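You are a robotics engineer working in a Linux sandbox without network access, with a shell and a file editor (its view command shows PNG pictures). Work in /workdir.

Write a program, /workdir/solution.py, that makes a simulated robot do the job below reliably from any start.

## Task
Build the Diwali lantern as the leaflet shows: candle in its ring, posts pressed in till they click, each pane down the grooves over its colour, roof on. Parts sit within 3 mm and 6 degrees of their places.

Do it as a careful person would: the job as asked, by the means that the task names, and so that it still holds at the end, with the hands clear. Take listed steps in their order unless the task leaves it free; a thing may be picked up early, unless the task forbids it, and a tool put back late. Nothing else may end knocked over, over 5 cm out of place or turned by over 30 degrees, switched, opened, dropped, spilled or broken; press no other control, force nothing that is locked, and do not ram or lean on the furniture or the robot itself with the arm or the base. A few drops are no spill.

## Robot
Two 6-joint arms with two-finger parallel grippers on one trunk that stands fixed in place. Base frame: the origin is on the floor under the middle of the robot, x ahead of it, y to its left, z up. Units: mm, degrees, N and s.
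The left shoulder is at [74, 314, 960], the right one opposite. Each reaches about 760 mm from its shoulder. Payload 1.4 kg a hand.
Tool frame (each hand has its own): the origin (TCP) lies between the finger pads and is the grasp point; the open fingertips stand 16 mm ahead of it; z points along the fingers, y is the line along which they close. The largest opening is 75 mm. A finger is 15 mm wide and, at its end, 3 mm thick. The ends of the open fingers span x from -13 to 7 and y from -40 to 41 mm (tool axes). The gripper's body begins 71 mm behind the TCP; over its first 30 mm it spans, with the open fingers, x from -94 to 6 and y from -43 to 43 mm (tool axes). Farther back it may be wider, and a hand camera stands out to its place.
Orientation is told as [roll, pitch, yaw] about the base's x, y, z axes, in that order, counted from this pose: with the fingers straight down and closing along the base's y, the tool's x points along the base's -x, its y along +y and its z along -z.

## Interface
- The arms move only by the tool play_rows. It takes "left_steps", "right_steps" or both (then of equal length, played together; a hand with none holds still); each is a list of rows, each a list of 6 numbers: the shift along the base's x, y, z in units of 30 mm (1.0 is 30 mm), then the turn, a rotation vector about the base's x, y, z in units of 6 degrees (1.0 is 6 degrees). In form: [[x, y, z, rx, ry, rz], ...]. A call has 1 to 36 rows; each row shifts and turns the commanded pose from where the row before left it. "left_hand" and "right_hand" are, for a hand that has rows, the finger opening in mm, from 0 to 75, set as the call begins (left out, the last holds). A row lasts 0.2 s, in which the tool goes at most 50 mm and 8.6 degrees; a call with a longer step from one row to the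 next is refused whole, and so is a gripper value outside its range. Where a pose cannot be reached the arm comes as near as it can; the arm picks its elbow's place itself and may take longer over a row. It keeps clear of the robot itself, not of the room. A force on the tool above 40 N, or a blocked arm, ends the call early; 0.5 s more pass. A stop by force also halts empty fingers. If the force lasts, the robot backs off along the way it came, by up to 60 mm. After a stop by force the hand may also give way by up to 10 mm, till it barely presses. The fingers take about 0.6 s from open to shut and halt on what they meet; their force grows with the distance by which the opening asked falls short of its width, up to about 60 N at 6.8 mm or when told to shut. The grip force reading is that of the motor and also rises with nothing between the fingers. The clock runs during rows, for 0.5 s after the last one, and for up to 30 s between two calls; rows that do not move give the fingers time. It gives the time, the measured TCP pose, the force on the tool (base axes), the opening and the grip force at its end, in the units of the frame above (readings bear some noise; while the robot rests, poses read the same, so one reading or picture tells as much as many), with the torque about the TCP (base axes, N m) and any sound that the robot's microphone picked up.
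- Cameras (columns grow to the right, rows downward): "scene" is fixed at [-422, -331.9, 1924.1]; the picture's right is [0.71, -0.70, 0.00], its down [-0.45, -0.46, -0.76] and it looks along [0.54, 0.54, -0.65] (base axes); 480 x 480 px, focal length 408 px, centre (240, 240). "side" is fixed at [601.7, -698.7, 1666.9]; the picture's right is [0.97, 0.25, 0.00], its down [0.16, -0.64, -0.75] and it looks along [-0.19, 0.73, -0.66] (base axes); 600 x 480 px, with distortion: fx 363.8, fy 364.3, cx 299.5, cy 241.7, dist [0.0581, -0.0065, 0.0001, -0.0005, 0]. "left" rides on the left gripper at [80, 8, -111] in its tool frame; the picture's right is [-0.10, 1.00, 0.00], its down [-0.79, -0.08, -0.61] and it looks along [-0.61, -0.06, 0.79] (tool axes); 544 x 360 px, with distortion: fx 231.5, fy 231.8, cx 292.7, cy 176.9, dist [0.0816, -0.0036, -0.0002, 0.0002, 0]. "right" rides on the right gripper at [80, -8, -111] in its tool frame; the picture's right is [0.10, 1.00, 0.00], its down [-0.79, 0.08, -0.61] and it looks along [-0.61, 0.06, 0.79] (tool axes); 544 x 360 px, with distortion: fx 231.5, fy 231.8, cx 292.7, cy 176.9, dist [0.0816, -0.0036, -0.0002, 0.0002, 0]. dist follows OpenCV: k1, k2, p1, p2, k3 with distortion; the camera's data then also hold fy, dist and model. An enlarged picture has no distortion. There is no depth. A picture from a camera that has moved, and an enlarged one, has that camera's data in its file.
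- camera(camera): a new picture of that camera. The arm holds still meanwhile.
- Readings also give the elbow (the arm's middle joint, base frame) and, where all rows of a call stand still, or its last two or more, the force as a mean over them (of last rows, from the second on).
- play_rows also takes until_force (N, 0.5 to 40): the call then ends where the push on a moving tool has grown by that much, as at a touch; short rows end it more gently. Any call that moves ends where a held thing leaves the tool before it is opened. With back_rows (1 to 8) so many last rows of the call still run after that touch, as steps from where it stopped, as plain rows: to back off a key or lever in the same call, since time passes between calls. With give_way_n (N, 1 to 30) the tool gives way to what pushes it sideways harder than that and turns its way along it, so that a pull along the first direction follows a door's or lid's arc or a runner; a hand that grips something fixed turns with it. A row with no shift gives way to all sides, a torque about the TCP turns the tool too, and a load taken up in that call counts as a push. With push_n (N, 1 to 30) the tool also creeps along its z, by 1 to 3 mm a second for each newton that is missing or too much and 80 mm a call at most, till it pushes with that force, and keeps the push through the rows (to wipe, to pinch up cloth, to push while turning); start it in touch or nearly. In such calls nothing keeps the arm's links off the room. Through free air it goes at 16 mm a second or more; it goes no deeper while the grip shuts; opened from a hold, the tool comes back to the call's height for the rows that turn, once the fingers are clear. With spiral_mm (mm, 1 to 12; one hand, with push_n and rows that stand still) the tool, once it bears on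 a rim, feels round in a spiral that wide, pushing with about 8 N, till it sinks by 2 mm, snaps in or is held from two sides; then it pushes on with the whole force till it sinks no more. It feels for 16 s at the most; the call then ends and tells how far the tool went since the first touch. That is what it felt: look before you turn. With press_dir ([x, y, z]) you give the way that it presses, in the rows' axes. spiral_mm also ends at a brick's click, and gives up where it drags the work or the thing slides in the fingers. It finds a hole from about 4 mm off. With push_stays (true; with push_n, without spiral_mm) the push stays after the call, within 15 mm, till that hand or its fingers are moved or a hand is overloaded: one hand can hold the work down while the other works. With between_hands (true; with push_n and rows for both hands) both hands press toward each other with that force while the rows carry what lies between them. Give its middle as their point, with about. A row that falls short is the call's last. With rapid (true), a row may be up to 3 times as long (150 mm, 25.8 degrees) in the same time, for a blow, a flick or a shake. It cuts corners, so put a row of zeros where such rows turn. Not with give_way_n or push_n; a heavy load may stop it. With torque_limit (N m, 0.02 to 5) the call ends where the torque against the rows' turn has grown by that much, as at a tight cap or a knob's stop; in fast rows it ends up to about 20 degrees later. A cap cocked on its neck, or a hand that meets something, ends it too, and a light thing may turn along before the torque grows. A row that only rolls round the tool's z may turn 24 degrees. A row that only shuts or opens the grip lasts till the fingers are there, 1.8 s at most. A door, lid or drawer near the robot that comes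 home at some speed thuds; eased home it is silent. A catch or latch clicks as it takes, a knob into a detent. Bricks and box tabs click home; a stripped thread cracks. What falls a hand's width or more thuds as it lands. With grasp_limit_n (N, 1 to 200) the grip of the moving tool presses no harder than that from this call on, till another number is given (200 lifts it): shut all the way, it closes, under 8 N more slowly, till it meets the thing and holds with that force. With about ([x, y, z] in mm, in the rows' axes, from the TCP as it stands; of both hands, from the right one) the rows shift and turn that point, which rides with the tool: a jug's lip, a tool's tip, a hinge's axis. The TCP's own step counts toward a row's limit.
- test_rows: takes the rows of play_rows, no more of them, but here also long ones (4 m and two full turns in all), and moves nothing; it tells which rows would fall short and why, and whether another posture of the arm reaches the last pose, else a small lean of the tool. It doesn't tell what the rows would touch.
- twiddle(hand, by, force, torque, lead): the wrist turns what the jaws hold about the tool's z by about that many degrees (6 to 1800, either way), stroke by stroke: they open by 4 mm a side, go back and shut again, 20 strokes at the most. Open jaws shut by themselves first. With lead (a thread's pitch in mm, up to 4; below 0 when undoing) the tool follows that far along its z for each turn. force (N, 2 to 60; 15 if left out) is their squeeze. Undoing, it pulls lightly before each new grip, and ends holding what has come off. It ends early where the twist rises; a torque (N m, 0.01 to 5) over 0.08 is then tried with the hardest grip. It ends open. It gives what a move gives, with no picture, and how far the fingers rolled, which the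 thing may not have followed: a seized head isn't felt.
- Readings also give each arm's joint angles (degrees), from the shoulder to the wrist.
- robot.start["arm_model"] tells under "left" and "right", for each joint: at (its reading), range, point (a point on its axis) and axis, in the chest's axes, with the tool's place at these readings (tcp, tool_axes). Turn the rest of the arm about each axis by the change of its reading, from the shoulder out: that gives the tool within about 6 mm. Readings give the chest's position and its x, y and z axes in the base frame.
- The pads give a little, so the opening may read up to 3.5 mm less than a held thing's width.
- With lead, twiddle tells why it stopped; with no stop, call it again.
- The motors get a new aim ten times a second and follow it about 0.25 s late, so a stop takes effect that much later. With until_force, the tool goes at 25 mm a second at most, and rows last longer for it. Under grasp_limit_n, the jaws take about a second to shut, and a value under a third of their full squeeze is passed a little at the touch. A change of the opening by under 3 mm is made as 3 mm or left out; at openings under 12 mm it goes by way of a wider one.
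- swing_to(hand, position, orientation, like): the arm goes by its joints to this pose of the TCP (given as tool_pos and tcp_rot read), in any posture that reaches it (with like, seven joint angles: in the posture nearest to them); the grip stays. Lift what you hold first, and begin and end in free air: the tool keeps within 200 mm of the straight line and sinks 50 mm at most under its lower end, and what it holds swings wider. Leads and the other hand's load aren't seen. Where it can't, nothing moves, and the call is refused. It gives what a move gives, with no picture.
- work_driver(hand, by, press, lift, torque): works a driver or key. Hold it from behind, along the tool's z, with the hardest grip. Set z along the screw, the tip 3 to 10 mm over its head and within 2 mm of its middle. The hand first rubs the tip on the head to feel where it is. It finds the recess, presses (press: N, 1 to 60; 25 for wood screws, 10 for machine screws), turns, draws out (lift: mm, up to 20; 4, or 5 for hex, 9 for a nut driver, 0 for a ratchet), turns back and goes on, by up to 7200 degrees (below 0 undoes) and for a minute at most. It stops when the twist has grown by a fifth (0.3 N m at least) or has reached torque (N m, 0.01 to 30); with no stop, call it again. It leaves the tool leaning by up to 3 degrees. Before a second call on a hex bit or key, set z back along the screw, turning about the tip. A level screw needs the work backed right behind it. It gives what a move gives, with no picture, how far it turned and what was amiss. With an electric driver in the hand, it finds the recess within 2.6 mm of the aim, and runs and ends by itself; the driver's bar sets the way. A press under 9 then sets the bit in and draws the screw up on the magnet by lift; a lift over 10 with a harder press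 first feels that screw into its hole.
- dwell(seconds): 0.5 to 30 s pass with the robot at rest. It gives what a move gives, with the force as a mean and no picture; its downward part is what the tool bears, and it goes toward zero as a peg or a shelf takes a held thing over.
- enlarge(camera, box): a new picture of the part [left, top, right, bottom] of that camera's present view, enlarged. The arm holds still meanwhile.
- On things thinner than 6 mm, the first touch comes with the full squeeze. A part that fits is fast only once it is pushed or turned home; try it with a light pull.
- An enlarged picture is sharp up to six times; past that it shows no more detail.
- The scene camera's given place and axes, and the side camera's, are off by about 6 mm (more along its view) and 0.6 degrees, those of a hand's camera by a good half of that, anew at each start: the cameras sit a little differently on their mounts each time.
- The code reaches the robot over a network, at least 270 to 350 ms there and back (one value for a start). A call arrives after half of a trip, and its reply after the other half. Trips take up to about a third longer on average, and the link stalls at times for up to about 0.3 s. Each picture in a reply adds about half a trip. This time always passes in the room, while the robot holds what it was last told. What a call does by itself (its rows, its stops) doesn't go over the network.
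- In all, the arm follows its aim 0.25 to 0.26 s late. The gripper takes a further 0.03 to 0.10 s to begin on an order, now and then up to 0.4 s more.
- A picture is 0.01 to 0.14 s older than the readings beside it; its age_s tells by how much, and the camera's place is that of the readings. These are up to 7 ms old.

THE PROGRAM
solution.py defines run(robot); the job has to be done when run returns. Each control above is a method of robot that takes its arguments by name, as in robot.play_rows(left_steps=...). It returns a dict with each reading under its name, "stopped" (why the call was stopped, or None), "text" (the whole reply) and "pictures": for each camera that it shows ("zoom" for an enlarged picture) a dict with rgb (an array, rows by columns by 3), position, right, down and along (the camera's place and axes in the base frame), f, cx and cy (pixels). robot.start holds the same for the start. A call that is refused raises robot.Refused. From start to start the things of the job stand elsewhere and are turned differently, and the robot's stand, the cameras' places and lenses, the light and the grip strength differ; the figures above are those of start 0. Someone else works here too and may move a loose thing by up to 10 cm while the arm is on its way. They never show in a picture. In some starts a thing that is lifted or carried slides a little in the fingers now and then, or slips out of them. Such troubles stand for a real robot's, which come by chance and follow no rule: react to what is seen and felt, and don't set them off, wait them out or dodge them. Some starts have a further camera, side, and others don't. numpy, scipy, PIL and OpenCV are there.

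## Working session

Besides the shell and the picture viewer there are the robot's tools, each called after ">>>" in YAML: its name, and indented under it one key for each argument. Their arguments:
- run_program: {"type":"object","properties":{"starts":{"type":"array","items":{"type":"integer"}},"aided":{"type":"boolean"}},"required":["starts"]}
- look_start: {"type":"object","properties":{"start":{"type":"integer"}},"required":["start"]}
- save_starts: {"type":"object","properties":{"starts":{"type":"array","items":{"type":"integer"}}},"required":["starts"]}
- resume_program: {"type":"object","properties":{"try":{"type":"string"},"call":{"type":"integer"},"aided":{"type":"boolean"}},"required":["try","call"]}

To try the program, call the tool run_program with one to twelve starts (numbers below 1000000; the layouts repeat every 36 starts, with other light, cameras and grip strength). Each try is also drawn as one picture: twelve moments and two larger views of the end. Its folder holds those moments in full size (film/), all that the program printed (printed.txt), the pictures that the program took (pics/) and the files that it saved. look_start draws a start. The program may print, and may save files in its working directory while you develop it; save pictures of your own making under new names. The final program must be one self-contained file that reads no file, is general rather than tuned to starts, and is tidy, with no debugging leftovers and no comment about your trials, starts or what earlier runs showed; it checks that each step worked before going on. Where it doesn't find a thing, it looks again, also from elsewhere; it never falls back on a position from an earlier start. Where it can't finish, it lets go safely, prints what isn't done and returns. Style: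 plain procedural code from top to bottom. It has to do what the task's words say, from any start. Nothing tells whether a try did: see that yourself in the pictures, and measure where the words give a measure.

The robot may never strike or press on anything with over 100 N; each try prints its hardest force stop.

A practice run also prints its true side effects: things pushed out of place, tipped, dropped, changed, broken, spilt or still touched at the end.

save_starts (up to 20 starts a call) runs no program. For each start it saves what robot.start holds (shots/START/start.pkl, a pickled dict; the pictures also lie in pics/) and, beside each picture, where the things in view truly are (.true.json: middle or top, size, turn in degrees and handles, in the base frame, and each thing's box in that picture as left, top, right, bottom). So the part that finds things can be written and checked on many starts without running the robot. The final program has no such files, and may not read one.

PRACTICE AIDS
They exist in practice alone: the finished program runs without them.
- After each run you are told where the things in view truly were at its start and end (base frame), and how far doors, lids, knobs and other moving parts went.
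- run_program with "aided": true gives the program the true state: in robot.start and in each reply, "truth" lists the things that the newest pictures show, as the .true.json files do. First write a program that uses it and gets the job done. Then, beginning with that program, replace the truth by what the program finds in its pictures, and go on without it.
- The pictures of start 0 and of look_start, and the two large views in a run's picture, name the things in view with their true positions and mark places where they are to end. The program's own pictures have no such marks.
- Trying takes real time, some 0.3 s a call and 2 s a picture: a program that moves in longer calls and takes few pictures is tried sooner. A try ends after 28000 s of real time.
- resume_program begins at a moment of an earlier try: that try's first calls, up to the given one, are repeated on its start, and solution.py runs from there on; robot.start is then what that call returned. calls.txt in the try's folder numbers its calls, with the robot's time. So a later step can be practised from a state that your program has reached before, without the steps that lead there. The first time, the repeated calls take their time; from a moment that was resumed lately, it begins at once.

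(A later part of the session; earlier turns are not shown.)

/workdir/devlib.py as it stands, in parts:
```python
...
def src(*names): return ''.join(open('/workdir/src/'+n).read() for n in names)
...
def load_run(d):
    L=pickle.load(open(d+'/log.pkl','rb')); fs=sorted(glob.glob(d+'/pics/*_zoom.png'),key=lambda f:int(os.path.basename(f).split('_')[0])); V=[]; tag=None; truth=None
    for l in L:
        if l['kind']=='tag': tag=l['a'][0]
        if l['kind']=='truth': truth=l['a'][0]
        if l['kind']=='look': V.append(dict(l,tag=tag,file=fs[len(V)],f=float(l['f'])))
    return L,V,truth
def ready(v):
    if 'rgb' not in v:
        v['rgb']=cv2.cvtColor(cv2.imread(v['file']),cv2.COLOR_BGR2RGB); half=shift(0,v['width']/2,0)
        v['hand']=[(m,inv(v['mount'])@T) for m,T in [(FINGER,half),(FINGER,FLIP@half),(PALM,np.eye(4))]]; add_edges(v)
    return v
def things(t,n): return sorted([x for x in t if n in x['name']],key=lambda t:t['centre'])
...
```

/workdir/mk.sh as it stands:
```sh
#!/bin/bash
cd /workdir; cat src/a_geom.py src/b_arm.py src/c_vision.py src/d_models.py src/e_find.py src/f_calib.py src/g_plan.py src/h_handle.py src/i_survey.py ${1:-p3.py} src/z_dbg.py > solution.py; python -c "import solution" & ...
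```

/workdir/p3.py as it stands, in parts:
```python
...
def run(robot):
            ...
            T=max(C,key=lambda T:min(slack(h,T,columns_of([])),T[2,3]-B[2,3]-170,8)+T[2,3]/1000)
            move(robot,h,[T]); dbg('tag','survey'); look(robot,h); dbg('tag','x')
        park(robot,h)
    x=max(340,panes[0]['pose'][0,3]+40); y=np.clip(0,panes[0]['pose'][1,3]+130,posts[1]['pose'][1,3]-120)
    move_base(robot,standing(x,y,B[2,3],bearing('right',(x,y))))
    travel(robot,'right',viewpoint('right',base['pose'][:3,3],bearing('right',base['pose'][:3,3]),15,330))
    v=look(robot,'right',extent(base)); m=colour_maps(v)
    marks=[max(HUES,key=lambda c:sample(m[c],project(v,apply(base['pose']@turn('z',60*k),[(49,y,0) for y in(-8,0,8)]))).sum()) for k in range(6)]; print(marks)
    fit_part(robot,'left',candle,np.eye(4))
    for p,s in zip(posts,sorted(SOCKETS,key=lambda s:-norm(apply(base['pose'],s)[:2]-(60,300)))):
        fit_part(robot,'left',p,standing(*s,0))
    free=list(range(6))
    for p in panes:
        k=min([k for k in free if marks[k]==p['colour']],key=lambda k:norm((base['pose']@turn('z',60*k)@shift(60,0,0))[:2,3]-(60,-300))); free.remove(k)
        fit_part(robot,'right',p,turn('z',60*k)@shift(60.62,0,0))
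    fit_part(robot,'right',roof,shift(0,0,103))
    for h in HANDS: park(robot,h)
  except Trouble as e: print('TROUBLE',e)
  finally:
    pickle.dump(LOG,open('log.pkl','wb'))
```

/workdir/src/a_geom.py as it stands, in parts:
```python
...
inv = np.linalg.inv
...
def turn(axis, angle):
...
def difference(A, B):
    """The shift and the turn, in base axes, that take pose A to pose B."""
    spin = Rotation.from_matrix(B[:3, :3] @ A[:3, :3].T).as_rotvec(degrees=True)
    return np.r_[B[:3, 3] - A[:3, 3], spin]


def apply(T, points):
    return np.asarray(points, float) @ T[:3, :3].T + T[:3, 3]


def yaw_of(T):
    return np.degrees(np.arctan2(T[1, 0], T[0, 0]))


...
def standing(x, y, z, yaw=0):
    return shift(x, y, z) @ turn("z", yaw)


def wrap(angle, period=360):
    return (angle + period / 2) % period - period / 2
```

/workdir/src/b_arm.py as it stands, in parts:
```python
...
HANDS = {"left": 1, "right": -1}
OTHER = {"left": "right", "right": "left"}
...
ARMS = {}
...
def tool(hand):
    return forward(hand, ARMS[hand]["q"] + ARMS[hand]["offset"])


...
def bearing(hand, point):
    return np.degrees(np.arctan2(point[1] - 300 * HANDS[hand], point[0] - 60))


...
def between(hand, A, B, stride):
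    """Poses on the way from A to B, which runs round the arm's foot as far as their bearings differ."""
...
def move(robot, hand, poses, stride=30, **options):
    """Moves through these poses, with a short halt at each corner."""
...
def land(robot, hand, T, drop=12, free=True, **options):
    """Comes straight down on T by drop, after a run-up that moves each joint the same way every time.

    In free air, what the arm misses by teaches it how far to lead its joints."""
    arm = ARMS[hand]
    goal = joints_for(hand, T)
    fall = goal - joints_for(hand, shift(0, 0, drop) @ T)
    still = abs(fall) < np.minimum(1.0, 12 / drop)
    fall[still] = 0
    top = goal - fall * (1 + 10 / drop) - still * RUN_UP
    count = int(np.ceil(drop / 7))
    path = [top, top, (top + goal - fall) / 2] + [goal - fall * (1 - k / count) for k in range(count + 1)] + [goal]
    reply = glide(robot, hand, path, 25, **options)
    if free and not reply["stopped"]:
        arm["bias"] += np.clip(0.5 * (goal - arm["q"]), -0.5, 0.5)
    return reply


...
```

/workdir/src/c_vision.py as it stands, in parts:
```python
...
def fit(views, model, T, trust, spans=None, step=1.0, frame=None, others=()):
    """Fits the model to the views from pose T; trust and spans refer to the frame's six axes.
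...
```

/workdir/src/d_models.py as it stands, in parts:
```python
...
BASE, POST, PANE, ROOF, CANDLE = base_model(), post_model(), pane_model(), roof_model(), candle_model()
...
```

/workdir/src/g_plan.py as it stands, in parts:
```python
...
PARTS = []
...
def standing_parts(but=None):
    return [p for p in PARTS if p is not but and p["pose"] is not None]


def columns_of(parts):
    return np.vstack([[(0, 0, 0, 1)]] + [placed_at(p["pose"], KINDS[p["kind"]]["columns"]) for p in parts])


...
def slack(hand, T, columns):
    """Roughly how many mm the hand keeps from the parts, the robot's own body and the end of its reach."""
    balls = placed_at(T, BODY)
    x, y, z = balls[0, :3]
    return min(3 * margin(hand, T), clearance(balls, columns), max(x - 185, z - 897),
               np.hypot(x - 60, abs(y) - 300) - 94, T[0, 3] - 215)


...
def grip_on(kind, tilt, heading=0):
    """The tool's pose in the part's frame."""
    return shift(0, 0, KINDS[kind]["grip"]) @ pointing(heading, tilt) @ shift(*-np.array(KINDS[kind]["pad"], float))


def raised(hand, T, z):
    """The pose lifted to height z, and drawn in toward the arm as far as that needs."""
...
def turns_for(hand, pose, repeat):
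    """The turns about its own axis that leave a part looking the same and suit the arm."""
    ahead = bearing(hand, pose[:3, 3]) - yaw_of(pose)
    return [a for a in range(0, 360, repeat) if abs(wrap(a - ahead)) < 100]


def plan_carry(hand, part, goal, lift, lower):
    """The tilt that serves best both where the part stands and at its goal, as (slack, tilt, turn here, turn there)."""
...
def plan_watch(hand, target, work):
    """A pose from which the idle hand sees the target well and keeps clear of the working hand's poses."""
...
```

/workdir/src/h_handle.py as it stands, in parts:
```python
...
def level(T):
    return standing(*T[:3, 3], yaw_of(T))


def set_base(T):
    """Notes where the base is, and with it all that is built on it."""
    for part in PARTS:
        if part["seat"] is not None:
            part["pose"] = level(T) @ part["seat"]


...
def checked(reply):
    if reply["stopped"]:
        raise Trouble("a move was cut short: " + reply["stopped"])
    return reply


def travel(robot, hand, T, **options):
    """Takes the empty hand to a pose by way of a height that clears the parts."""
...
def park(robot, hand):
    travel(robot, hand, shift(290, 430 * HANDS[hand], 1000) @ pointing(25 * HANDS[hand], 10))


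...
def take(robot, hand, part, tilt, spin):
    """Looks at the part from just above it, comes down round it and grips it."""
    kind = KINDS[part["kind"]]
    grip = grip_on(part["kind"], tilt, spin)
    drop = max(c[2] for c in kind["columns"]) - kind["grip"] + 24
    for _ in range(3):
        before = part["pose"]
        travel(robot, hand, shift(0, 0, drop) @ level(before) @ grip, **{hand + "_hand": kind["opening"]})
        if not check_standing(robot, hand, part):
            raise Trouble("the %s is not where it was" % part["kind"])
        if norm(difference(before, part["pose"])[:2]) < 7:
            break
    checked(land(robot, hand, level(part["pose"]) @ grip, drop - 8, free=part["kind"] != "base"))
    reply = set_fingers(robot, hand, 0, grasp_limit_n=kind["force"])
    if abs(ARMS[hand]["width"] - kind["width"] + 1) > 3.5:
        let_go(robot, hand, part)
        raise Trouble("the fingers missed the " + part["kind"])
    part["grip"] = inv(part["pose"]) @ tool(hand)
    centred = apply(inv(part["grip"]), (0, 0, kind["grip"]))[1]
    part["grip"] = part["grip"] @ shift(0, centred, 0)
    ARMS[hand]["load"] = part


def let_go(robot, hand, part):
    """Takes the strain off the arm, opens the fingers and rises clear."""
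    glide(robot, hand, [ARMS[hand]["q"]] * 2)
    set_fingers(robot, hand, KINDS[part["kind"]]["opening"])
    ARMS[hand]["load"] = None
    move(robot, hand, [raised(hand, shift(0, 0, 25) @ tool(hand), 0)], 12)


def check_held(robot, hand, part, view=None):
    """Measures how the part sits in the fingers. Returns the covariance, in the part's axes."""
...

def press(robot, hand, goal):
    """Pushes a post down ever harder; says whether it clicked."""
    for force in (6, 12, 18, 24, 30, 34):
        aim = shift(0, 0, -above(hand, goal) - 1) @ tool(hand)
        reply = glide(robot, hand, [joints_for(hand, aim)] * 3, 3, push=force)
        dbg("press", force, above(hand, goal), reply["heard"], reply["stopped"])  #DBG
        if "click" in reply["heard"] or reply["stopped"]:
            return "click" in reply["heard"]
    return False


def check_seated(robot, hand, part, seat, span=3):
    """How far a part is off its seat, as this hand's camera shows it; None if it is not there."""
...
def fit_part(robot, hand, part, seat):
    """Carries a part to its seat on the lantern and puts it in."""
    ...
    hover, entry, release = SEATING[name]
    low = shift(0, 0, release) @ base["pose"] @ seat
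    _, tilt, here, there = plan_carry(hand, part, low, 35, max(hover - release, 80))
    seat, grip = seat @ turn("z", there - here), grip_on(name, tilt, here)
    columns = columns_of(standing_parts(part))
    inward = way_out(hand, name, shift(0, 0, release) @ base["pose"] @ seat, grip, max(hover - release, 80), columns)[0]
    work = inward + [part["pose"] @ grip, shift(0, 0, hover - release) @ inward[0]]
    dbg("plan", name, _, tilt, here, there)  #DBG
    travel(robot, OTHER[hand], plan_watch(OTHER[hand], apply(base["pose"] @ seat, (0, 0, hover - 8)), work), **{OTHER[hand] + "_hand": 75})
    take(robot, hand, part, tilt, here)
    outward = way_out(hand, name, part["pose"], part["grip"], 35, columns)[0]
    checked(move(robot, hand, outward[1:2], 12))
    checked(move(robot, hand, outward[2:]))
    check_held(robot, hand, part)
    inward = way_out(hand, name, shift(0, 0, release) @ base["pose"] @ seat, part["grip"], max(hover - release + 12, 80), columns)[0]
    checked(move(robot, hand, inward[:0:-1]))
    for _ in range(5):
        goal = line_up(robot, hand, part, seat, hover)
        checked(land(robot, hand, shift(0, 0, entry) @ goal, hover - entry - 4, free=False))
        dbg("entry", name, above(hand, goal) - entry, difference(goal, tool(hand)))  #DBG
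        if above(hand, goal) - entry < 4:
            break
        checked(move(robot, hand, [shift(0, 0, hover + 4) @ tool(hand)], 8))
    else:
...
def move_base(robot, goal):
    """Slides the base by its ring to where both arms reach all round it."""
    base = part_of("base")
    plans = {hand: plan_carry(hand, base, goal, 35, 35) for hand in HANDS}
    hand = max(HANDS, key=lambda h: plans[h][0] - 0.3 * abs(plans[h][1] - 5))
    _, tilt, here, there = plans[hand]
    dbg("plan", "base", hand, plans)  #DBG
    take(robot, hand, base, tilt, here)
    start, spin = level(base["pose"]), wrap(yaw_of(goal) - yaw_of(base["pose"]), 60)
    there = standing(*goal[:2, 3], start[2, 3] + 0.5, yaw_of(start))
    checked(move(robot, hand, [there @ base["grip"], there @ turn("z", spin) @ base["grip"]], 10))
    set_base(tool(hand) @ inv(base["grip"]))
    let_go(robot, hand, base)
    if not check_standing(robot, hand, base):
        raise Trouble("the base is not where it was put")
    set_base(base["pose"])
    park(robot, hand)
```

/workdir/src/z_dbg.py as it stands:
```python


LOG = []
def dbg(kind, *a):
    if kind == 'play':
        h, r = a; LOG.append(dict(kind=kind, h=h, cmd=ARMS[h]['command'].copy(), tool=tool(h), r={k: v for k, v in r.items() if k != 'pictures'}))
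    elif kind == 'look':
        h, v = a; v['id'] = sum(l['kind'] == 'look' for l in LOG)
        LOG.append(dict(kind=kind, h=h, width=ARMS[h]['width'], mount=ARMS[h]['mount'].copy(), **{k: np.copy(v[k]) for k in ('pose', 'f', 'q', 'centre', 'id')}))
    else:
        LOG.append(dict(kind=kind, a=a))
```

View /workdir/v/a.png

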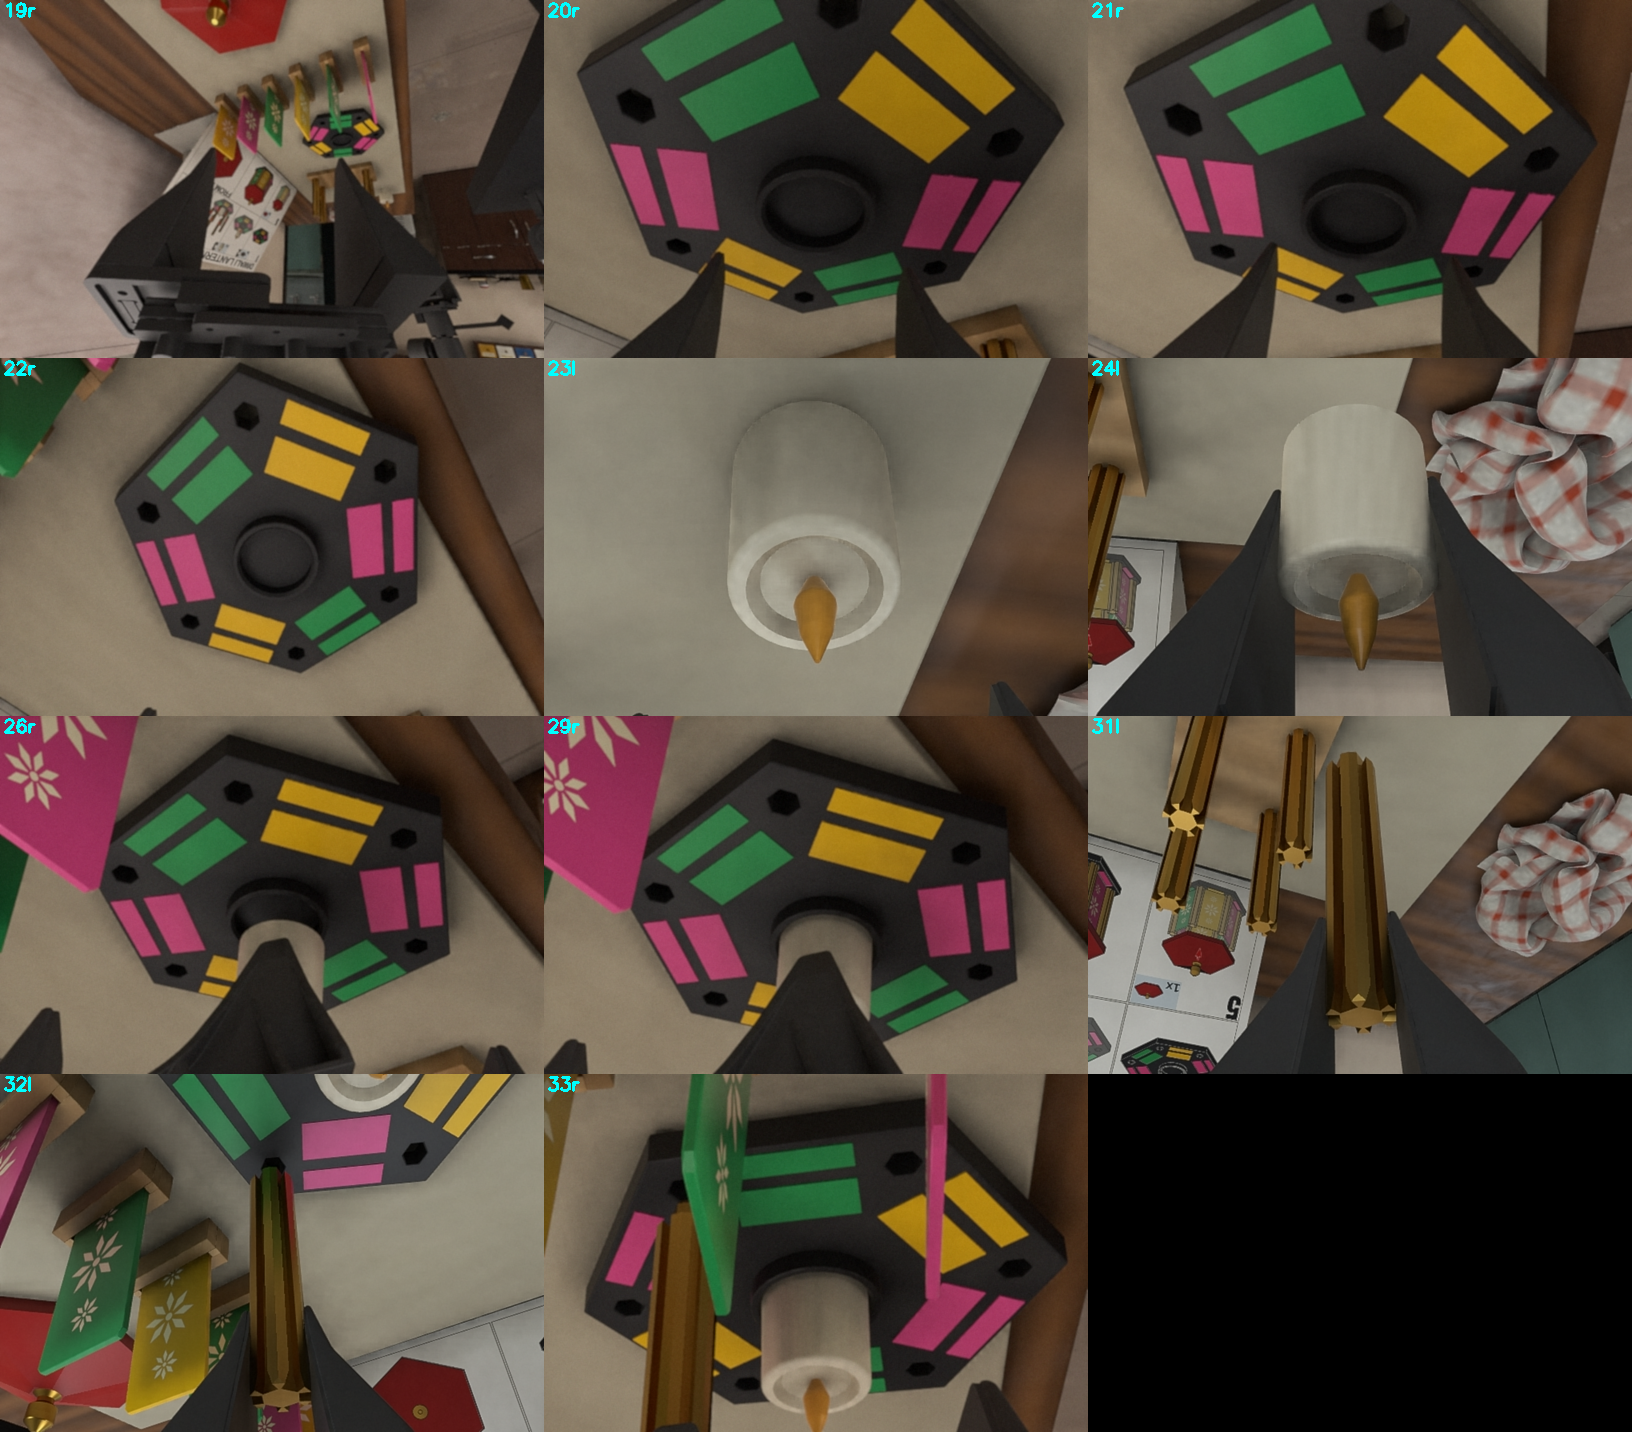

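```bash
cd /workdir && cat > t41.py <<'E'
exec(open('devlib.py').read()); exec(src('a_geom.py','b_arm.py','c_vision.py','d_models.py','e_find.py','g_plan.py','z_dbg.py'))
np.set_printoptions(precision=1,suppress=True,linewidth=200)
d=sorted(glob.glob('runs/'+sys.argv[1]+'*'))[-1]; L,V,truth=load_run(d)
G=[l for l in L if l['kind']=='gauge'][0]['a'][0]
B0=G@standing(423,85,767,-102); B1=G@standing(389,58,767,-86)
for i in (17,18,19,22,26,29,32,33):
    v=ready(V[i]); B,s,_=fit([v],BASE,B0 if i<21 else B1,[8,8,8,2,2,2],[12,12,8,0,0,3],1.5)
    out=[]
    for t in things(truth,'pane')[:3]:
        P=B@inv(B0 if i<21 else B1)@G@standing(*t['centre'][:2],753)
        T,sh,_=fit([v],PANE,P,[8,8,1,.5,.5,2],[12,12,0,0,0,0],1.2)
        out.append('%s %.2f'%((inv(P)@T)[:3,3],sh))
    print(i,'%.2f'%s,(inv(G)@B)[:3,3],*out)
E
python t41.py 014; grep -c . runs/014_start0/calls.txt; sed -n 44,56p runs/014_start0/calls.txt | cut -c1-250
```

```text
17 0.77 [423.7  80.9 761.1] [ 0.2 -0.5 -0. ] 0.76 [ 4.6 -0.5  0.1] 0.26 [ 9.8 -0.7  0.2] 0.26
18 0.64 [423.7  82.4 762.4] [3.  3.5 0. ] 0.36 [6.2 4.2 0.1] 0.27 [9.  5.5 0.1] 0.27
19 0.48 [422.1  85.6 759.6] [-1.7 -1.9 -0. ] 0.57 [  5.9 -11.6  -0.2] 0.45 [  9.  -12.7  -0.2] 0.30
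22 0.91 [390.   58.  767.2] [ 0.  0. -0.] 0.00 [ 8.3 -1.7  0.1] 0.48 [ 0.  0. -0.] 0.00
26 0.71 [389.   57.7 767.7] [ 9.7 -2.7  0.2] 0.63 [-11.1   4.8  -0.1] 0.09 [-0.  0.  0.] 0.00
29 0.72 [389.1  57.7 767.7] [ 9.7 -2.8  0.2] 0.56 [1.1 1.9 0. ] 0.09 [0. 0. 0.] 0.00
32 0.90 [389.6  58.  767.3] [0. 0. 0.] 0.00 [ 8.2 -3.1  0. ] 0.32 [ 9.  -2.6 -0.2] 0.36
33 0.56 [385.5  58.2 765.1] [11.  -0.5 -0. ] 0.61 [10.8 -1.7  0. ] 0.33 [2.4 8.5 0.1] 0.11
95
44 74.3 s play_rows
45 80.2 s play_rows
46 80.5 s enlarge
47 83.6 s play_rows
48 86.3 s play_rows
49 89.5 s play_rows
50 91.0 s play_rows
51 93.0 s play_rows
52 94.4 s play_rows
53 94.8 s enlarge
54 100.4 s play_rows
55 104.2 s play_rows
56 104.6 s enlarge
```

```bash
cd /workdir && python - <<'E'
s=open('src/h_handle.py').read()
a=s.index('    plans = {hand: plan_carry(hand, base'); b=s.index('    set_base(tool(hand) @ inv(base["grip"]))')
s=s[:a]+'''    start, columns, plans = level(base["pose"]), columns_of(standing_parts(base)), []
    there = standing(*goal[:2, 3], start[2, 3] + 0.5, yaw_of(start))
    way = [there, there @ turn("z", wrap(yaw_of(goal) - yaw_of(start), 60))]
    for hand, tilt in itertools.product(HANDS, range(0, 36, 5)):
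        for spin in turns_for(hand, start, 15):
            poses = [P @ grip_on("base", tilt, spin) for P in [start] + way]
            room = min(slack(hand, P, columns) for P in poses + between(hand, poses[0], poses[1], 30))
            plans.append((min(room, 25) - 0.3 * abs(tilt - 5) - 0.02 * abs(wrap(yaw_of(start) + spin - bearing(hand, start[:3, 3]))), hand, tilt, spin))
    _, hand, tilt, spin = max(plans)
    dbg("plan", "base", max(plans))  #DBG
    take(robot, hand, base, tilt, spin)
    checked(move(robot, hand, [P @ base["grip"] for P in way], 10))
'''+s[b:]
s=s.replace('''        if "click" in reply["heard"] or reply["stopped"]:
            return "click" in reply["heard"]''','''        if clicked(reply) or reply["stopped"]:
            return clicked(reply)''')
s=s.replace('''def press(robot''','''def clicked(reply):
    return "snap" in reply["heard"] or "click" in reply["heard"]


def press(robot''')
open('src/h_handle.py','w').write(s)
E
./mk.sh
```

```text
1167 solution.py
```

>>> run_program:
  starts: [0]
  aided: true

```text
start 0: the program ran to its end; ended at 201 s after 113 calls; force stops 0; side effects: none; picture: runs/015_start0/film.png
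truly, at the start (base frame, mm): lantern base middle [423.0, 85.0, 764.0], turned -102.0 degrees; battery candle middle [369.0, 431.0, 784.0], turned 135.0 degrees; pink lantern pane middle [346.0, -86.0, 807.0], turned -90.0 degrees; yellow lantern pane middle [446.0, -86.0, 807.0], turned -90.0 degrees; green lantern pane middle [496.0, -86.0, 807.0], turned -90.0 degrees; pink lantern pane middle [546.0, -86.0, 807.0], turned -90.0 degrees; yellow lantern pane middle [596.0, -86.0, 807.0], turned -90.0 degrees; green lantern pane middle [396.0, -86.0, 807.0], turned -90.0 degrees; lantern roof middle [478.0, -256.0, 790.0], turned -103.0 degrees; lantern post middle [401.0, 249.0, 818.0], turned -90.0 degrees; lantern post middle [471.0, 249.0, 818.0], turned -90.0 degrees; lantern post middle [541.0, 249.0, 818.0], turned -90.0 degrees; lantern post middle [401.0, 309.0, 818.0], turned -90.0 degrees; lantern post middle [471.0, 309.0, 818.0], turned -90.0 degrees; lantern post middle [541.0, 309.0, 818.0], turned -90.0 degrees; teacloth middle [495.0, 583.0, 768.0], its own corners [[462.0, 568.0, 745.0], [531.0, 512.0, 746.0], [575.0, 652.0, 746.0], [405.0, 635.0, 746.0]], 29% lying open
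truly, at the end (base frame, mm): lantern base middle [384.0, 68.0, 764.0], turned -77.0 degrees; battery candle middle [384.0, 67.0, 798.0], turned 85.0 degrees; pink lantern pane middle [346.0, -86.0, 807.0], turned -90.0 degrees; yellow lantern pane middle [446.0, -86.0, 807.0], turned -90.0 degrees; green lantern pane middle [496.0, -86.0, 807.0], turned -90.0 degrees; pink lantern pane middle [546.0, -86.0, 807.0], turned -90.0 degrees; yellow lantern pane middle [596.0, -86.0, 807.0], turned -90.0 degrees; green lantern pane middle [396.0, -86.0, 807.0], turned -90.0 degrees; lantern roof middle [478.0, -256.0, 790.0], turned -103.0 degrees; lantern post middle [401.0, 249.0, 818.0], turned -90.0 degrees; lantern post middle [471.0, 249.0, 818.0], turned -90.0 degrees; lantern post middle [541.0, 249.0, 818.0], turned -90.0 degrees; lantern post middle [432.0, 17.0, 818.0], turned -137.0 degrees; lantern post middle [471.0, 309.0, 818.0], turned -90.0 degrees; lantern post middle [541.0, 309.0, 818.0], turned -90.0 degrees; cream parts board middle [471.0, 79.0, 759.0], turned -90.0 degrees
['green', 'pink', 'yellow', 'green', 'pink', 'yellow']
TROUBLE a move was cut short: out of reach
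```

```bash
cd /workdir && python show.py 015 all,play 76 120 | cut -c1-250
```

```text
76 play left t136 [386.7  59.3 821.8] F [ 1.9 -1.  -0.7] w 36.4 None []
77 play left t138 [384.9  60.1 810.9] F [-1.2  0.7  0.8] w 36.4 None []
79 held candle 31 P(387.7 57.9 782.9 y-48.2 l0.1) P(387.7 57.9 782.9 y-48.0 l0.1) 0.64
79 measure candle 31 P(387.7 57.9 782.9 y-48.0 l0.1) P(387.2 58.0 764.9 y-78.1 l0.2) 0.86 0.88 [ 0.6  0.3 18.  -0.1  0.2  0. ] [0.4 0.2 0.4 0.3 0.4 1.8]
79 measure candle 32 P(386.2 58.0 784.5 y-48.1 l0.3) P(386.9 58.9 765.0 y-78.2 l0.2) 0.86 0.83 [ 0.3 -1.1 19.5 -0.4 -0.1  0.1] [0.9 2.1 1.9 1.  0.9 1. ]
79 fused candle [-0.1  0.1 18.6 -0.1  0.1  0.1] [0.2 0.2 0.2 0.3 0.3 0.9]
80 play left t142 [385.4  59.  798.5] F [-1.9 -0.1  5.4] w 36.4 None []
80 entry candle 7.20 [ 0.6 -0.9  6.2  0.  -0.1 -0. ]
81 play left t143 [386.9  58.5 821.7] F [ 0.7  0.6 -1. ] w 36.4 None []
82 play left t145 [386.1  60.  812.3] F [-1.4  0.1  1.1] w 36.4 None []
84 held candle 33 P(389.0 58.0 784.3 y-48.1 l0.2) P(389.1 58.0 784.3 y-48.1 l0.3) 0.64
84 measure candle 33 P(389.1 58.0 784.3 y-48.1 l0.3) P(386.9 57.8 765.0 y-78.1 l0.2) 0.86 0.89 [ 1.3  1.8 19.3  0.4  0.2  0. ] [0.4 0.2 0.4 0.3 0.4 1.8]
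84 measure candle 34 P(387.7 58.1 785.9 y-48.1 l0.2) P(386.9 59.0 764.8 y-78.2 l0.3) 0.86 0.86 [ 1.2  0.  21.1 -0.1 -0.1  0.1] [0.8 2.  1.9 1.  0.9 1. ]
84 fused candle [ 0.7  1.6 19.8  0.3  0.2  0.1] [0.2 0.2 0.2 0.3 0.3 0.9]
85 play left t149 [385.1  59.2 793.5] F [0.1 0.2 0.5] w 36.4 None []
85 entry candle 2.08 [ 0.6 -0.4  1.1 -0.   0.  -0.1]
86 play left t150 [385.2  59.2 793.5] F [-1.4  0.9  0.6] w 36.4 None []
87 play left t152 [385.8  58.9 793.9] F [-0.1  0.7  0.3] w 66.4 None []
88 play left t154 [387.7  58.3 820.1] F [-0.6  0.  -1. ] w 66.4 None []
89 seated candle 35 P(386.9 59.0 768.2 y-48.2 l0.4) P(386.8 58.9 764.9 y-78.2 l0.2) 0.50 0.84 [-0.   0.1  3.2  0.1 -0.2 -0. ]
89 plan post 14.71 20 0 60
90 play right t156 [ 395.5 -173.3  960.4] F [-2.6 -0.7 -2.1] w 75.0 None []
91 play left t160 [408.9 295.7 905.3] F [-1.  -0.2  0.8] w 46.4 None []
92 standing post 36 P(410.0 298.3 764.8 y29.0 l0.0) P(407.4 302.4 764.3 y28.7 l0.7) 0.82
93 play left t164 [406.  300.1 858.8] F [ 0.4 -0.5  0.8] w 46.4 None []
94 play left t166 [405.8 300.  857.9] F [-0.6 -0.2  1.5] w 19.2 None []
95 play left t168 [405.  300.4 891.3] F [-0.3 -0.3 -1.4] w 19.2 None []
96 play left t169 [404.5 300.8 995.8] F [-1.8  0.  -2.2] w 19.2 None []
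97 held post 37 P(405.6 303.0 902.3 y28.8 l1.0) P(406.4 302.7 902.1 y28.5 l0.7) 0.77
98 play left t174 [431.9   4.3 935.3] F [ 2.4 -1.6  0.7] w 19.2 None []
99 play left t176 [432.4   5.7 879.1] F [ 0.2 -0.5  0. ] w 19.2 None []
101 held post 38 P(433.8 5.2 785.4 y-17.9 l0.3) P(433.3 5.2 785.5 y-17.7 l0.4) 0.76
101 measure post 38 P(433.3 5.2 785.5 y-17.7 l0.4) P(388.9 58.7 764.9 y-78.1 l0.2) 0.75 1.00 [-1.7 -2.1 20.4 -0.   0.6  0.3] [0.6 0.2 0.9 0.4 0.5 0.6]
101 measure post 39 P(429.6 3.6 783.8 y-17.9 l1.1) P(385.0 58.3 763.5 y-78.1 l0.1) 0.75 0.74 [-1.2 -3.1 20.4 -0.1  1.1  0.2] [0.3 1.9 1.6 0.8 0.2 0.7]
101 fused post [-1.3 -2.2 19.7  0.1  1.1  0.3] [0.1 0.2 0.2 0.3 0.2 0.5]
102 play left t180 [432.6   7.6 880.6] F [ 0.7 -0.2  0.2] w 19.2 None []
104 held post 40 P(435.2 6.6 787.0 y-18.1 l0.7) P(435.3 6.6 786.9 y-18.1 l0.7) 0.75
104 measure post 40 P(435.3 6.6 786.9 y-18.1 l0.7) P(388.7 58.6 765.3 y-78.1 l0.2) 0.71 0.99 [-0.1 -0.1 21.4  0.  -0.5 -0. ] [0.6 0.2 0.9 0.4 0.5 0.6]
104 measure post 41 P(432.0 5.3 785.3 y-18.2 l0.3) P(385.3 58.5 763.3 y-78.1 l0.1) 0.71 0.73 [ 0.3 -1.  21.9 -0.4 -0.1 -0.1] [0.3 1.9 1.6 0.9 0.2 0.7]
104 fused post [ 0.2 -0.1 21.1 -0.1 -0.1 -0. ] [0.1 0.2 0.2 0.3 0.2 0.5]
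105 play left t184 [432.7   8.2 861. ] F [ 0.8 -0.4  3. ] w 19.2 None []
105 entry post -0.52 [-0.1  0.7  1.5 -0.2 -0.  -0. ]
106 play left t187 [431.9   8.3 860. ] F [ 0.2 -1.4 10.1] w 19.2 None []
106 press 6 0.49  None
107 play left t190 [431.1   9.1 858.8] F [-2.2  0.8 14.4] w 19.2 None []
107 press 12 -0.72  None
108 play left t193 [430.6   9.5 857.1] F [-2.3  0.5 20.4] w 19.2 None ['heard: snap']
108 press 18 -2.42 heard: snap None
109 play left t195 [432.4   8.5 859.8] F [-1.8 -1.4  3.4] w 19.2 None []
110 play left t197 [432.5   9.  857.8] F [-0.7  0.5  0.5] w 46.2 None []
111 play left t198 [434.3   9.6 880.7] F [ 1.5 -1.7 -0.8] w 46.2 None []
112 seated post 42 P(431.6 6.5 764.4 y-18.8 l0.2) P(385.0 58.5 763.8 y-78.0 l0.1) 0.65 0.75 [-0.1 -0.   0.6  0.  -0.1 -0.7]
112 plan post 14.79 20 300 60
113 play right t200 [ 456.6 -117.8  962.3] F [-1.5 -0.7 -0.1] w 75.0 None ['right hand out of reach, approached as far as the arm can: row 4 (row 4: the arm would meet the other arm; short by 14.0 mm and 2.0 degrees)']
```

```bash
cd /workdir && python show.py 015 all,play 44 75 | cut -c1-200
```

```text
44 play right t73 [ 289.8 -429.2  999.8] F [ 2.5 -0.6  0.8] w 75.0 None []
44 plan base (np.float64(24.929348325321346), 'left', 5, 75)
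45 play left t78 [427.   71.1 813.1] F [-1.2 -0.3  1.4] w 64.0 None []
46 standing base 20 P(427.9 73.9 764.8 y-103.0 l0.0) P(426.5 74.7 764.4 y-103.0 l0.0) 0.94
47 play left t81 [426.3  74.2 781.5] F [-0.8 -0.4  2.7] w 64.0 None []
48 play left t84 [426.4  74.4 781.4] F [-2.2  0.8  1.9] w 45.2 None []
49 play left t87 [385.5  55.  783.2] F [0.  5.2 1.6] w 45.6 None []
50 play left t88 [386.4  56.6 783.5] F [ 1.3 -0.1  0.1] w 45.6 None []
51 play left t90 [386.5  61.4 784.4] F [0.7 0.5 0.9] w 63.6 None []
52 play left t92 [386.6  63.2 806.9] F [ 0.2  0.5 -1.4] w 63.6 None []
53 standing base 21 P(385.0 55.9 766.2 y-77.2 l0.0) P(385.6 58.0 765.2 y-78.3 l0.2) 0.91
54 play left t97 [ 289.6  430.2 1000.2] F [-0.5  0.1  0.1] w 63.6 None []
55 play right t101 [341.5   8.9 963.5] F [-1.7 -4.  -1.3] w 75.0 None []
56 plan candle 14.93 20 15 45
57 play right t104 [ 303.6 -102.   961.4] F [1.1 2.2 0.6] w 75.0 None []
58 play left t106 [376.5 418.7 839.5] F [-0.3  0.3  1.5] w 66.4 None []
59 standing candle 23 P(380.2 420.8 750.8 y-1.0 l0.0) P(379.4 423.8 749.2 y-0.3 l0.5) 0.64
60 play left t110 [375.2 422.6 778.9] F [-0.1 -0.3  1.6] w 66.4 None []
61 play left t113 [374.6 422.6 777.4] F [-1.1 -0.2  0.8] w 36.4 None []
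62 play left t115 [372.1 422.4 810.7] F [ 1.2  0.4 -2.1] w 36.4 None []
63 play left t116 [373.2 422.3 921.8] F [ 1.1  0.3 -0.9] w 36.4 None []
64 held candle 24 P(377.7 423.8 893.5 y-0.1 l0.8) P(376.3 423.4 894.0 y-0.2 l2.5) 0.68
65 play left t121 [381.   58.8 871.3] F [ 0.5 -0.3  0.8] w 36.4 None []
66 play left t123 [381.   61.2 809.8] F [ 0.6 -0.6 -0.3] w 36.4 None []
68 held candle 25 P(384.5 58.8 782.2 y-48.1 l0.4) P(384.3 58.9 782.2 y-47.9 l0.4) 0.64
68 measure candle 25 P(384.3 58.9 782.2 y-47.9 l0.4) P(386.7 57.8 765.0 y-78.0 l0.2) 0.77 0.86 [-2.4 -1.1 17.2  0.2  0.6  0.2] [0.5 0.2 0.4 0.3 0.4 1.8]
68 measure candle 26 P(383.6 59.6 783.6 y-47.9 l0.2) P(386.9 58.7 765.2 y-78.2 l0.2) 0.77 0.85 [-2.8 -1.8 18.3 -0.   0.2  0.3] [0.9 2.1 1.9 1.  0.9 1. ]
68 fused candle [-3.  -1.2 17.7  0.2  0.5  0.3] [0.2 0.2 0.2 0.3 0.3 0.9]
69 play left t127 [382.   60.7 809.7] F [-0.4 -0.4  0.6] w 36.4 None []
71 held candle 27 P(385.1 58.4 782.1 y-48.1 l0.5) P(385.2 58.1 781.8 y-47.9 l1.3) 0.60
71 measure candle 27 P(385.2 58.1 781.8 y-47.9 l1.3) P(387.2 58.0 765.2 y-78.0 l0.2) 0.84 0.86 [-1.4 -1.5 16.6 -0.1 -1.1  0.1] [0.5 0.2 0.4 0.3 0.4 1.8]
71 measure candle 28 P(383.9 58.4 783.2 y-47.9 l1.4) P(386.9 58.7 765.3 y-78.2 l0.2) 0.84 0.85 [-1.8 -2.4 17.9 -0.4 -1.3  0.3] [0.9 2.1 1.9 0.9 0.9 1. ]
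71 fused candle [-2.1 -1.6 17.2 -0.1 -1.2  0.3] [0.2 0.2 0.2 0.3 0.3 0.9]
72 play left t131 [383.3  60.8 810.8] F [-1.8  1.  -1. ] w 36.4 None []
74 held candle 29 P(386.0 58.6 782.8 y-48.2 l0.3) P(386.0 58.7 782.8 y-48.1 l0.3) 0.64
74 measure candle 29 P(386.0 58.7 782.8 y-48.1 l0.3) P(387.0 58.0 764.8 y-78.1 l0.3) 0.93 0.87 [-1.1 -0.3 17.9 -0.2  0.5  0. ] [0.4 0.2 0.4 0.3 0.4 1.8]
74 measure candle 30 P(384.9 58.7 784.6 y-48.1 l0.3) P(386.8 58.8 765.2 y-78.2 l0.2) 0.93 0.84 [-1.2 -1.4 19.4 -0.5  0.1  0.1] [0.8 2.1 1.9 1.  0.9 1. ]
74 fused candle [-1.6 -0.4 18.5 -0.2  0.4  0.1] [0.2 0.2 0.2 0.3 0.3 0.9]
75 play left t134 [385.3  59.6 798.7] F [-1.6  0.4  4.1] w 36.4 None []
75 entry candle 7.37 [ 0.8 -0.3  6.4 -0.3 -0.2  0.1]
```

```bash
cd /workdir && python - <<'E'
s=open('src/h_handle.py').read()
old='''    travel(robot, OTHER[hand], plan_watch(OTHER[hand], apply(base["pose"] @ seat, (0, 0, hover - 8)), work), **{OTHER[hand] + "_hand": 75})
'''
s=s.replace(old,'''    watch = plan_watch(OTHER[hand], apply(base["pose"] @ seat, (0, 0, hover - 8)), work)
''')
s=s.replace('''    check_held(robot, hand, part)
    inward''','''    check_held(robot, hand, part)
    travel(robot, OTHER[hand], watch, **{OTHER[hand] + "_hand": 75})
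    inward''')
s=s.replace('''    let_go(robot, hand, part)
    check_seated(robot, OTHER[hand], part, seat)
    part["seat"] = seat
''','''    let_go(robot, hand, part)
    part["seat"], part["pose"] = seat, base["pose"] @ seat
    travel(robot, hand, raised(hand, tool(hand), columns_of(standing_parts())[:, 2].max() + 50))
    part["seat"] = None
    check_seated(robot, OTHER[hand], part, seat)
    part["seat"] = seat
''')
open('src/h_handle.py','w').write(s)
s=open('p3.py').read()
s=s.replace("    fit_part(robot,'left',candle","    park(robot,'right')\n    fit_part(robot,'left',candle").replace("    free=list(range(6))\n","    free=list(range(6)); park(robot,'left')\n")
open('p3.py','w').write(s)
E
./mk.sh
```

```text
1172 solution.py
```

>>> run_program:
  starts: [0]
  aided: true

```text
start 0: the program ran to its end; ended at 210 s after 113 calls; force stops 0; side effects: kandil post is still touched; picture: runs/016_start0/film.png
truly, at the start (base frame, mm): lantern base middle [423.0, 85.0, 764.0], turned -102.0 degrees; battery candle middle [369.0, 431.0, 784.0], turned 135.0 degrees; pink lantern pane middle [346.0, -86.0, 807.0], turned -90.0 degrees; yellow lantern pane middle [446.0, -86.0, 807.0], turned -90.0 degrees; green lantern pane middle [496.0, -86.0, 807.0], turned -90.0 degrees; pink lantern pane middle [546.0, -86.0, 807.0], turned -90.0 degrees; yellow lantern pane middle [596.0, -86.0, 807.0], turned -90.0 degrees; green lantern pane middle [396.0, -86.0, 807.0], turned -90.0 degrees; lantern roof middle [478.0, -256.0, 790.0], turned -103.0 degrees; lantern post middle [401.0, 249.0, 818.0], turned -90.0 degrees; lantern post middle [471.0, 249.0, 818.0], turned -90.0 degrees; lantern post middle [541.0, 249.0, 818.0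], turned -90.0 degrees; lantern post middle [401.0, 309.0, 818.0], turned -90.0 degrees; lantern post middle [471.0, 309.0, 818.0], turned -90.0 degrees; lantern post middle [541.0, 309.0, 818.0], turned -90.0 degrees; teacloth middle [495.0, 583.0, 768.0], its own corners [[462.0, 568.0, 745.0], [531.0, 512.0, 746.0], [575.0, 652.0, 746.0], [405.0, 635.0, 746.0]], 29% lying open
truly, at the end (base frame, mm): lantern base middle [383.0, 67.0, 764.0], turned -77.0 degrees; battery candle middle [384.0, 67.0, 798.0], turned 87.0 degrees; pink lantern pane middle [346.0, -86.0, 807.0], turned -90.0 degrees; yellow lantern pane middle [446.0, -86.0, 807.0], turned -90.0 degrees; green lantern pane middle [496.0, -86.0, 807.0], turned -90.0 degrees; pink lantern pane middle [546.0, -86.0, 807.0], turned -90.0 degrees; yellow lantern pane middle [596.0, -86.0, 807.0], turned -90.0 degrees; green lantern pane middle [396.0, -86.0, 807.0], turned -90.0 degrees; lantern roof middle [478.0, -256.0, 790.0], turned -103.0 degrees; lantern post middle [399.0, 249.0, 955.0], turned -90.0 degrees; lantern post middle [471.0, 249.0, 818.0], turned -90.0 degrees; lantern post middle [541.0, 249.0, 818.0], turned -90.0 degrees; lantern post middle [432.0, 16.0, 818.0], turned -136.0 degrees; lantern post middle [471.0, 309.0, 818.0], turned -90.0 degrees; lantern post middle [541.0, 309.0, 818.0], turned -90.0 degrees; cream parts board middle [471.0, 79.0, 759.0], turned -90.0 degrees
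['green', 'pink', 'yellow', 'green', 'pink', 'yellow']
TROUBLE a move was cut short: out of reach
```

```bash
cd /workdir && python show.py 016 all,play 55 120 | cut -c1-250 | grep -v "held\|measure"
```

```text
55 play right t102 [342.6   7.5 963.9] F [-1.2 -1.6 -1. ] w 75.0 None []
57 play right t106 [ 290.3 -430.9 1001.1] F [ 2.2 -0.9  0.6] w 75.0 None []
57 plan candle 14.93 20 15 45
58 play left t109 [376.9 419.8 841.4] F [0.9 0.3 0.3] w 66.4 None []
59 standing candle 23 P(380.6 420.2 752.4 y-1.1 l0.0) P(380.7 423.6 750.8 y-0.8 l0.4) 0.63
60 play left t113 [376.  423.4 779.8] F [ 0.1 -0.2  0.4] w 66.4 None []
61 play left t116 [374.6 424.4 778.6] F [-0.6 -0.4  1.5] w 36.4 None []
62 play left t118 [374.  421.3 812.9] F [ 1.2  0.8 -2.1] w 36.4 None []
63 play left t119 [374.7 420.4 923.4] F [-0.4  1.2 -2.4] w 36.4 None []
65 play right t125 [ 302.7 -103.1  961. ] F [ 0.3 -0.3  0.9] w 75.0 None []
66 play left t129 [380.1  57.1 871.7] F [ 1.  -0.2  1. ] w 36.4 None []
67 play left t131 [380.5  59.9 811.6] F [ 0.2 -0.5  0.7] w 36.4 None []
69 fused candle [-3.3 -1.6 17.9  0.1  0.1 -0.1] [0.2 0.2 0.2 0.3 0.3 0.9]
70 play left t135 [381.4  60.1 811.2] F [0.1 0.4 0.2] w 36.4 None []
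72 fused candle [-2.9 -0.8 17.7 -0.3  0.7 -0. ] [0.2 0.2 0.2 0.3 0.3 0.9]
73 play left t138 [384.2  58.6 812.4] F [-0.4  0.   0.5] w 36.4 None []
75 fused candle [ 0.4  0.5 18.8  0.  -0.2  0.1] [0.2 0.2 0.2 0.3 0.3 0.9]
76 play left t142 [384.1  58.1 794.1] F [ 0.1 -0.1  2.4] w 36.4 None []
76 entry candle 1.47 [ 0.5 -0.3  0.5  0.  -0.1  0.2]
77 play left t143 [384.2  58.2 794.2] F [-0.6 -0.4  1.6] w 36.4 None []
78 play left t145 [385.3  58.  794.5] F [-0.3 -0.1  0.8] w 66.4 None []
79 play left t147 [386.6  57.3 820.7] F [-0.2 -0.4 -1.2] w 66.4 None []
80 play left t148 [387.6  57.1 929.3] F [ 1.  -0.6  0.5] w 66.4 None []
81 seated candle 31 P(384.9 57.6 766.6 y-48.0 l1.0) P(384.8 58.1 765.7 y-78.0 l0.1) 0.57 0.83 [ 0.4 -0.2  0.8  0.8  0.6 -0. ]
81 plan post 14.71 20 0 60
82 play left t152 [409.6 295.  908.2] F [-0.4  0.1  1.4] w 46.4 None []
83 standing post 32 P(410.2 297.6 766.4 y28.9 l0.0) P(408.3 301.6 765.5 y28.8 l0.6) 0.77
84 play left t156 [407.1 299.2 860.1] F [0.2 0.  0.6] w 46.4 None []
85 play left t158 [407.1 300.5 860. ] F [-0.6 -0.2  1.9] w 19.2 None []
86 play left t160 [405.6 301.1 893.6] F [ 0.8 -0.7 -2. ] w 19.2 None []
87 play left t161 [405.7 300.6 998.9] F [-3.   0.  -1.9] w 19.2 None []
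89 play right t165 [ 397.6 -173.7  963.7] F [1.3 0.7 0.5] w 75.0 None []
90 play left t169 [430.6   0.9 938.4] F [ 4.  -3.5  0.8] w 19.2 None []
91 play left t172 [430.9   3.7 877.8] F [-2.   1.8 -0.8] w 19.2 None []
93 fused post [-2.9 -1.2 15.6  0.1  1.3 -0. ] [0.1 0.2 0.2 0.3 0.2 0.5]
94 play left t175 [432.2   5.1 883.6] F [ 0.1 -0.1  0. ] w 19.2 None []
96 fused post [-1.1 -0.6 21.8 -0.1  0.2  0.3] [0.1 0.2 0.2 0.3 0.2 0.5]
97 play left t179 [433.2   5.1 865.4] F [-0.3 -0.4  0. ] w 19.2 None []
97 entry post 1.63 [-0.1 -0.1  3.6  0.1  0.   0.3]
98 play left t182 [432.4   5.3 862.2] F [ 0.5 -1.3  9. ] w 19.2 None []
98 press 6 0.43  None
99 play left t186 [431.6   5.7 861.2] F [-0.3 -0.1 15. ] w 19.2 None []
99 press 12 -0.60  None
100 play left t189 [430.2   5.2 859.5] F [-3.6  2.4 19.2] w 19.2 None ['heard: snap']
100 press 18 -2.23 heard: snap None
101 play left t190 [431.5   4.4 862.1] F [0.  0.7 3.3] w 19.2 None []
102 play left t192 [431.6   4.8 861.9] F [ 0.6 -0.8  0.2] w 46.2 None []
103 play left t194 [433.1   4.3 887.8] F [ 0.6  0.2 -1. ] w 46.2 None []
104 play left t195 [433.8   3.9 929.9] F [-1.4  1.1 -1. ] w 46.2 None []
105 seated post 38 P(431.5 5.1 765.6 y-18.0 l0.5) P(384.8 56.9 765.1 y-78.0 l0.1) 0.68 0.72 [-0.2  0.2  0.4  0.5  0.  -0. ]
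105 plan post 14.79 20 300 60
106 play left t198 [406.8 239.5 907.7] F [0.5 0.9 1.7] w 46.2 None []
107 standing post 39 P(409.0 237.6 766.4 y28.9 l0.0) P(408.0 238.8 765.9 y28.3 l0.2) 0.81
108 play left t202 [405.3 240.1 861.4] F [ 0.8 -0.7  1.4] w 46.2 None []
109 play left t204 [405.3 240.3 861.2] F [0.  0.  1.7] w 19.2 None []
110 play left t205 [404.7 240.7 895.5] F [-0.1 -0.7 -1.7] w 19.2 None []
111 play left t207 [404.8 241.2 998.9] F [-3.4  0.5 -3.1] w 19.2 None []
113 play right t210 [ 420.7 -145.6 1064.9] F [0.1 1.1 0.4] w 75.0 None ['right hand out of reach, approached as far as the arm can: row 7 (row 7: joint 4 at its end (1 is at the shoulder); short by 5.0 mm and 1.0 degrees)']
```

```bash
cd /workdir && python - <<'E'
s=open('src/g_plan.py').read()
s=s.replace('''    return [p for p in PARTS if p is not but and p["pose"] is not None]''','''    held = [arm["load"] for arm in ARMS.values()]
    return [p for p in PARTS if p["pose"] is not None and not any(p is other for other in held + [but])]''')
open('src/g_plan.py','w').write(s)
s=open('src/b_arm.py').read()
s=s.replace('''    if free and not reply["stopped"]:
''','''    dbg("land", hand, drop, free, difference(T, tool(hand)), arm["q"] - goal, arm["bias"].copy(), still * 1, goal, fall)  #DBG
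    if free and not reply["stopped"]:
''')
open('src/b_arm.py','w').write(s)
E
./mk.sh
```

```text
1174 solution.py
```

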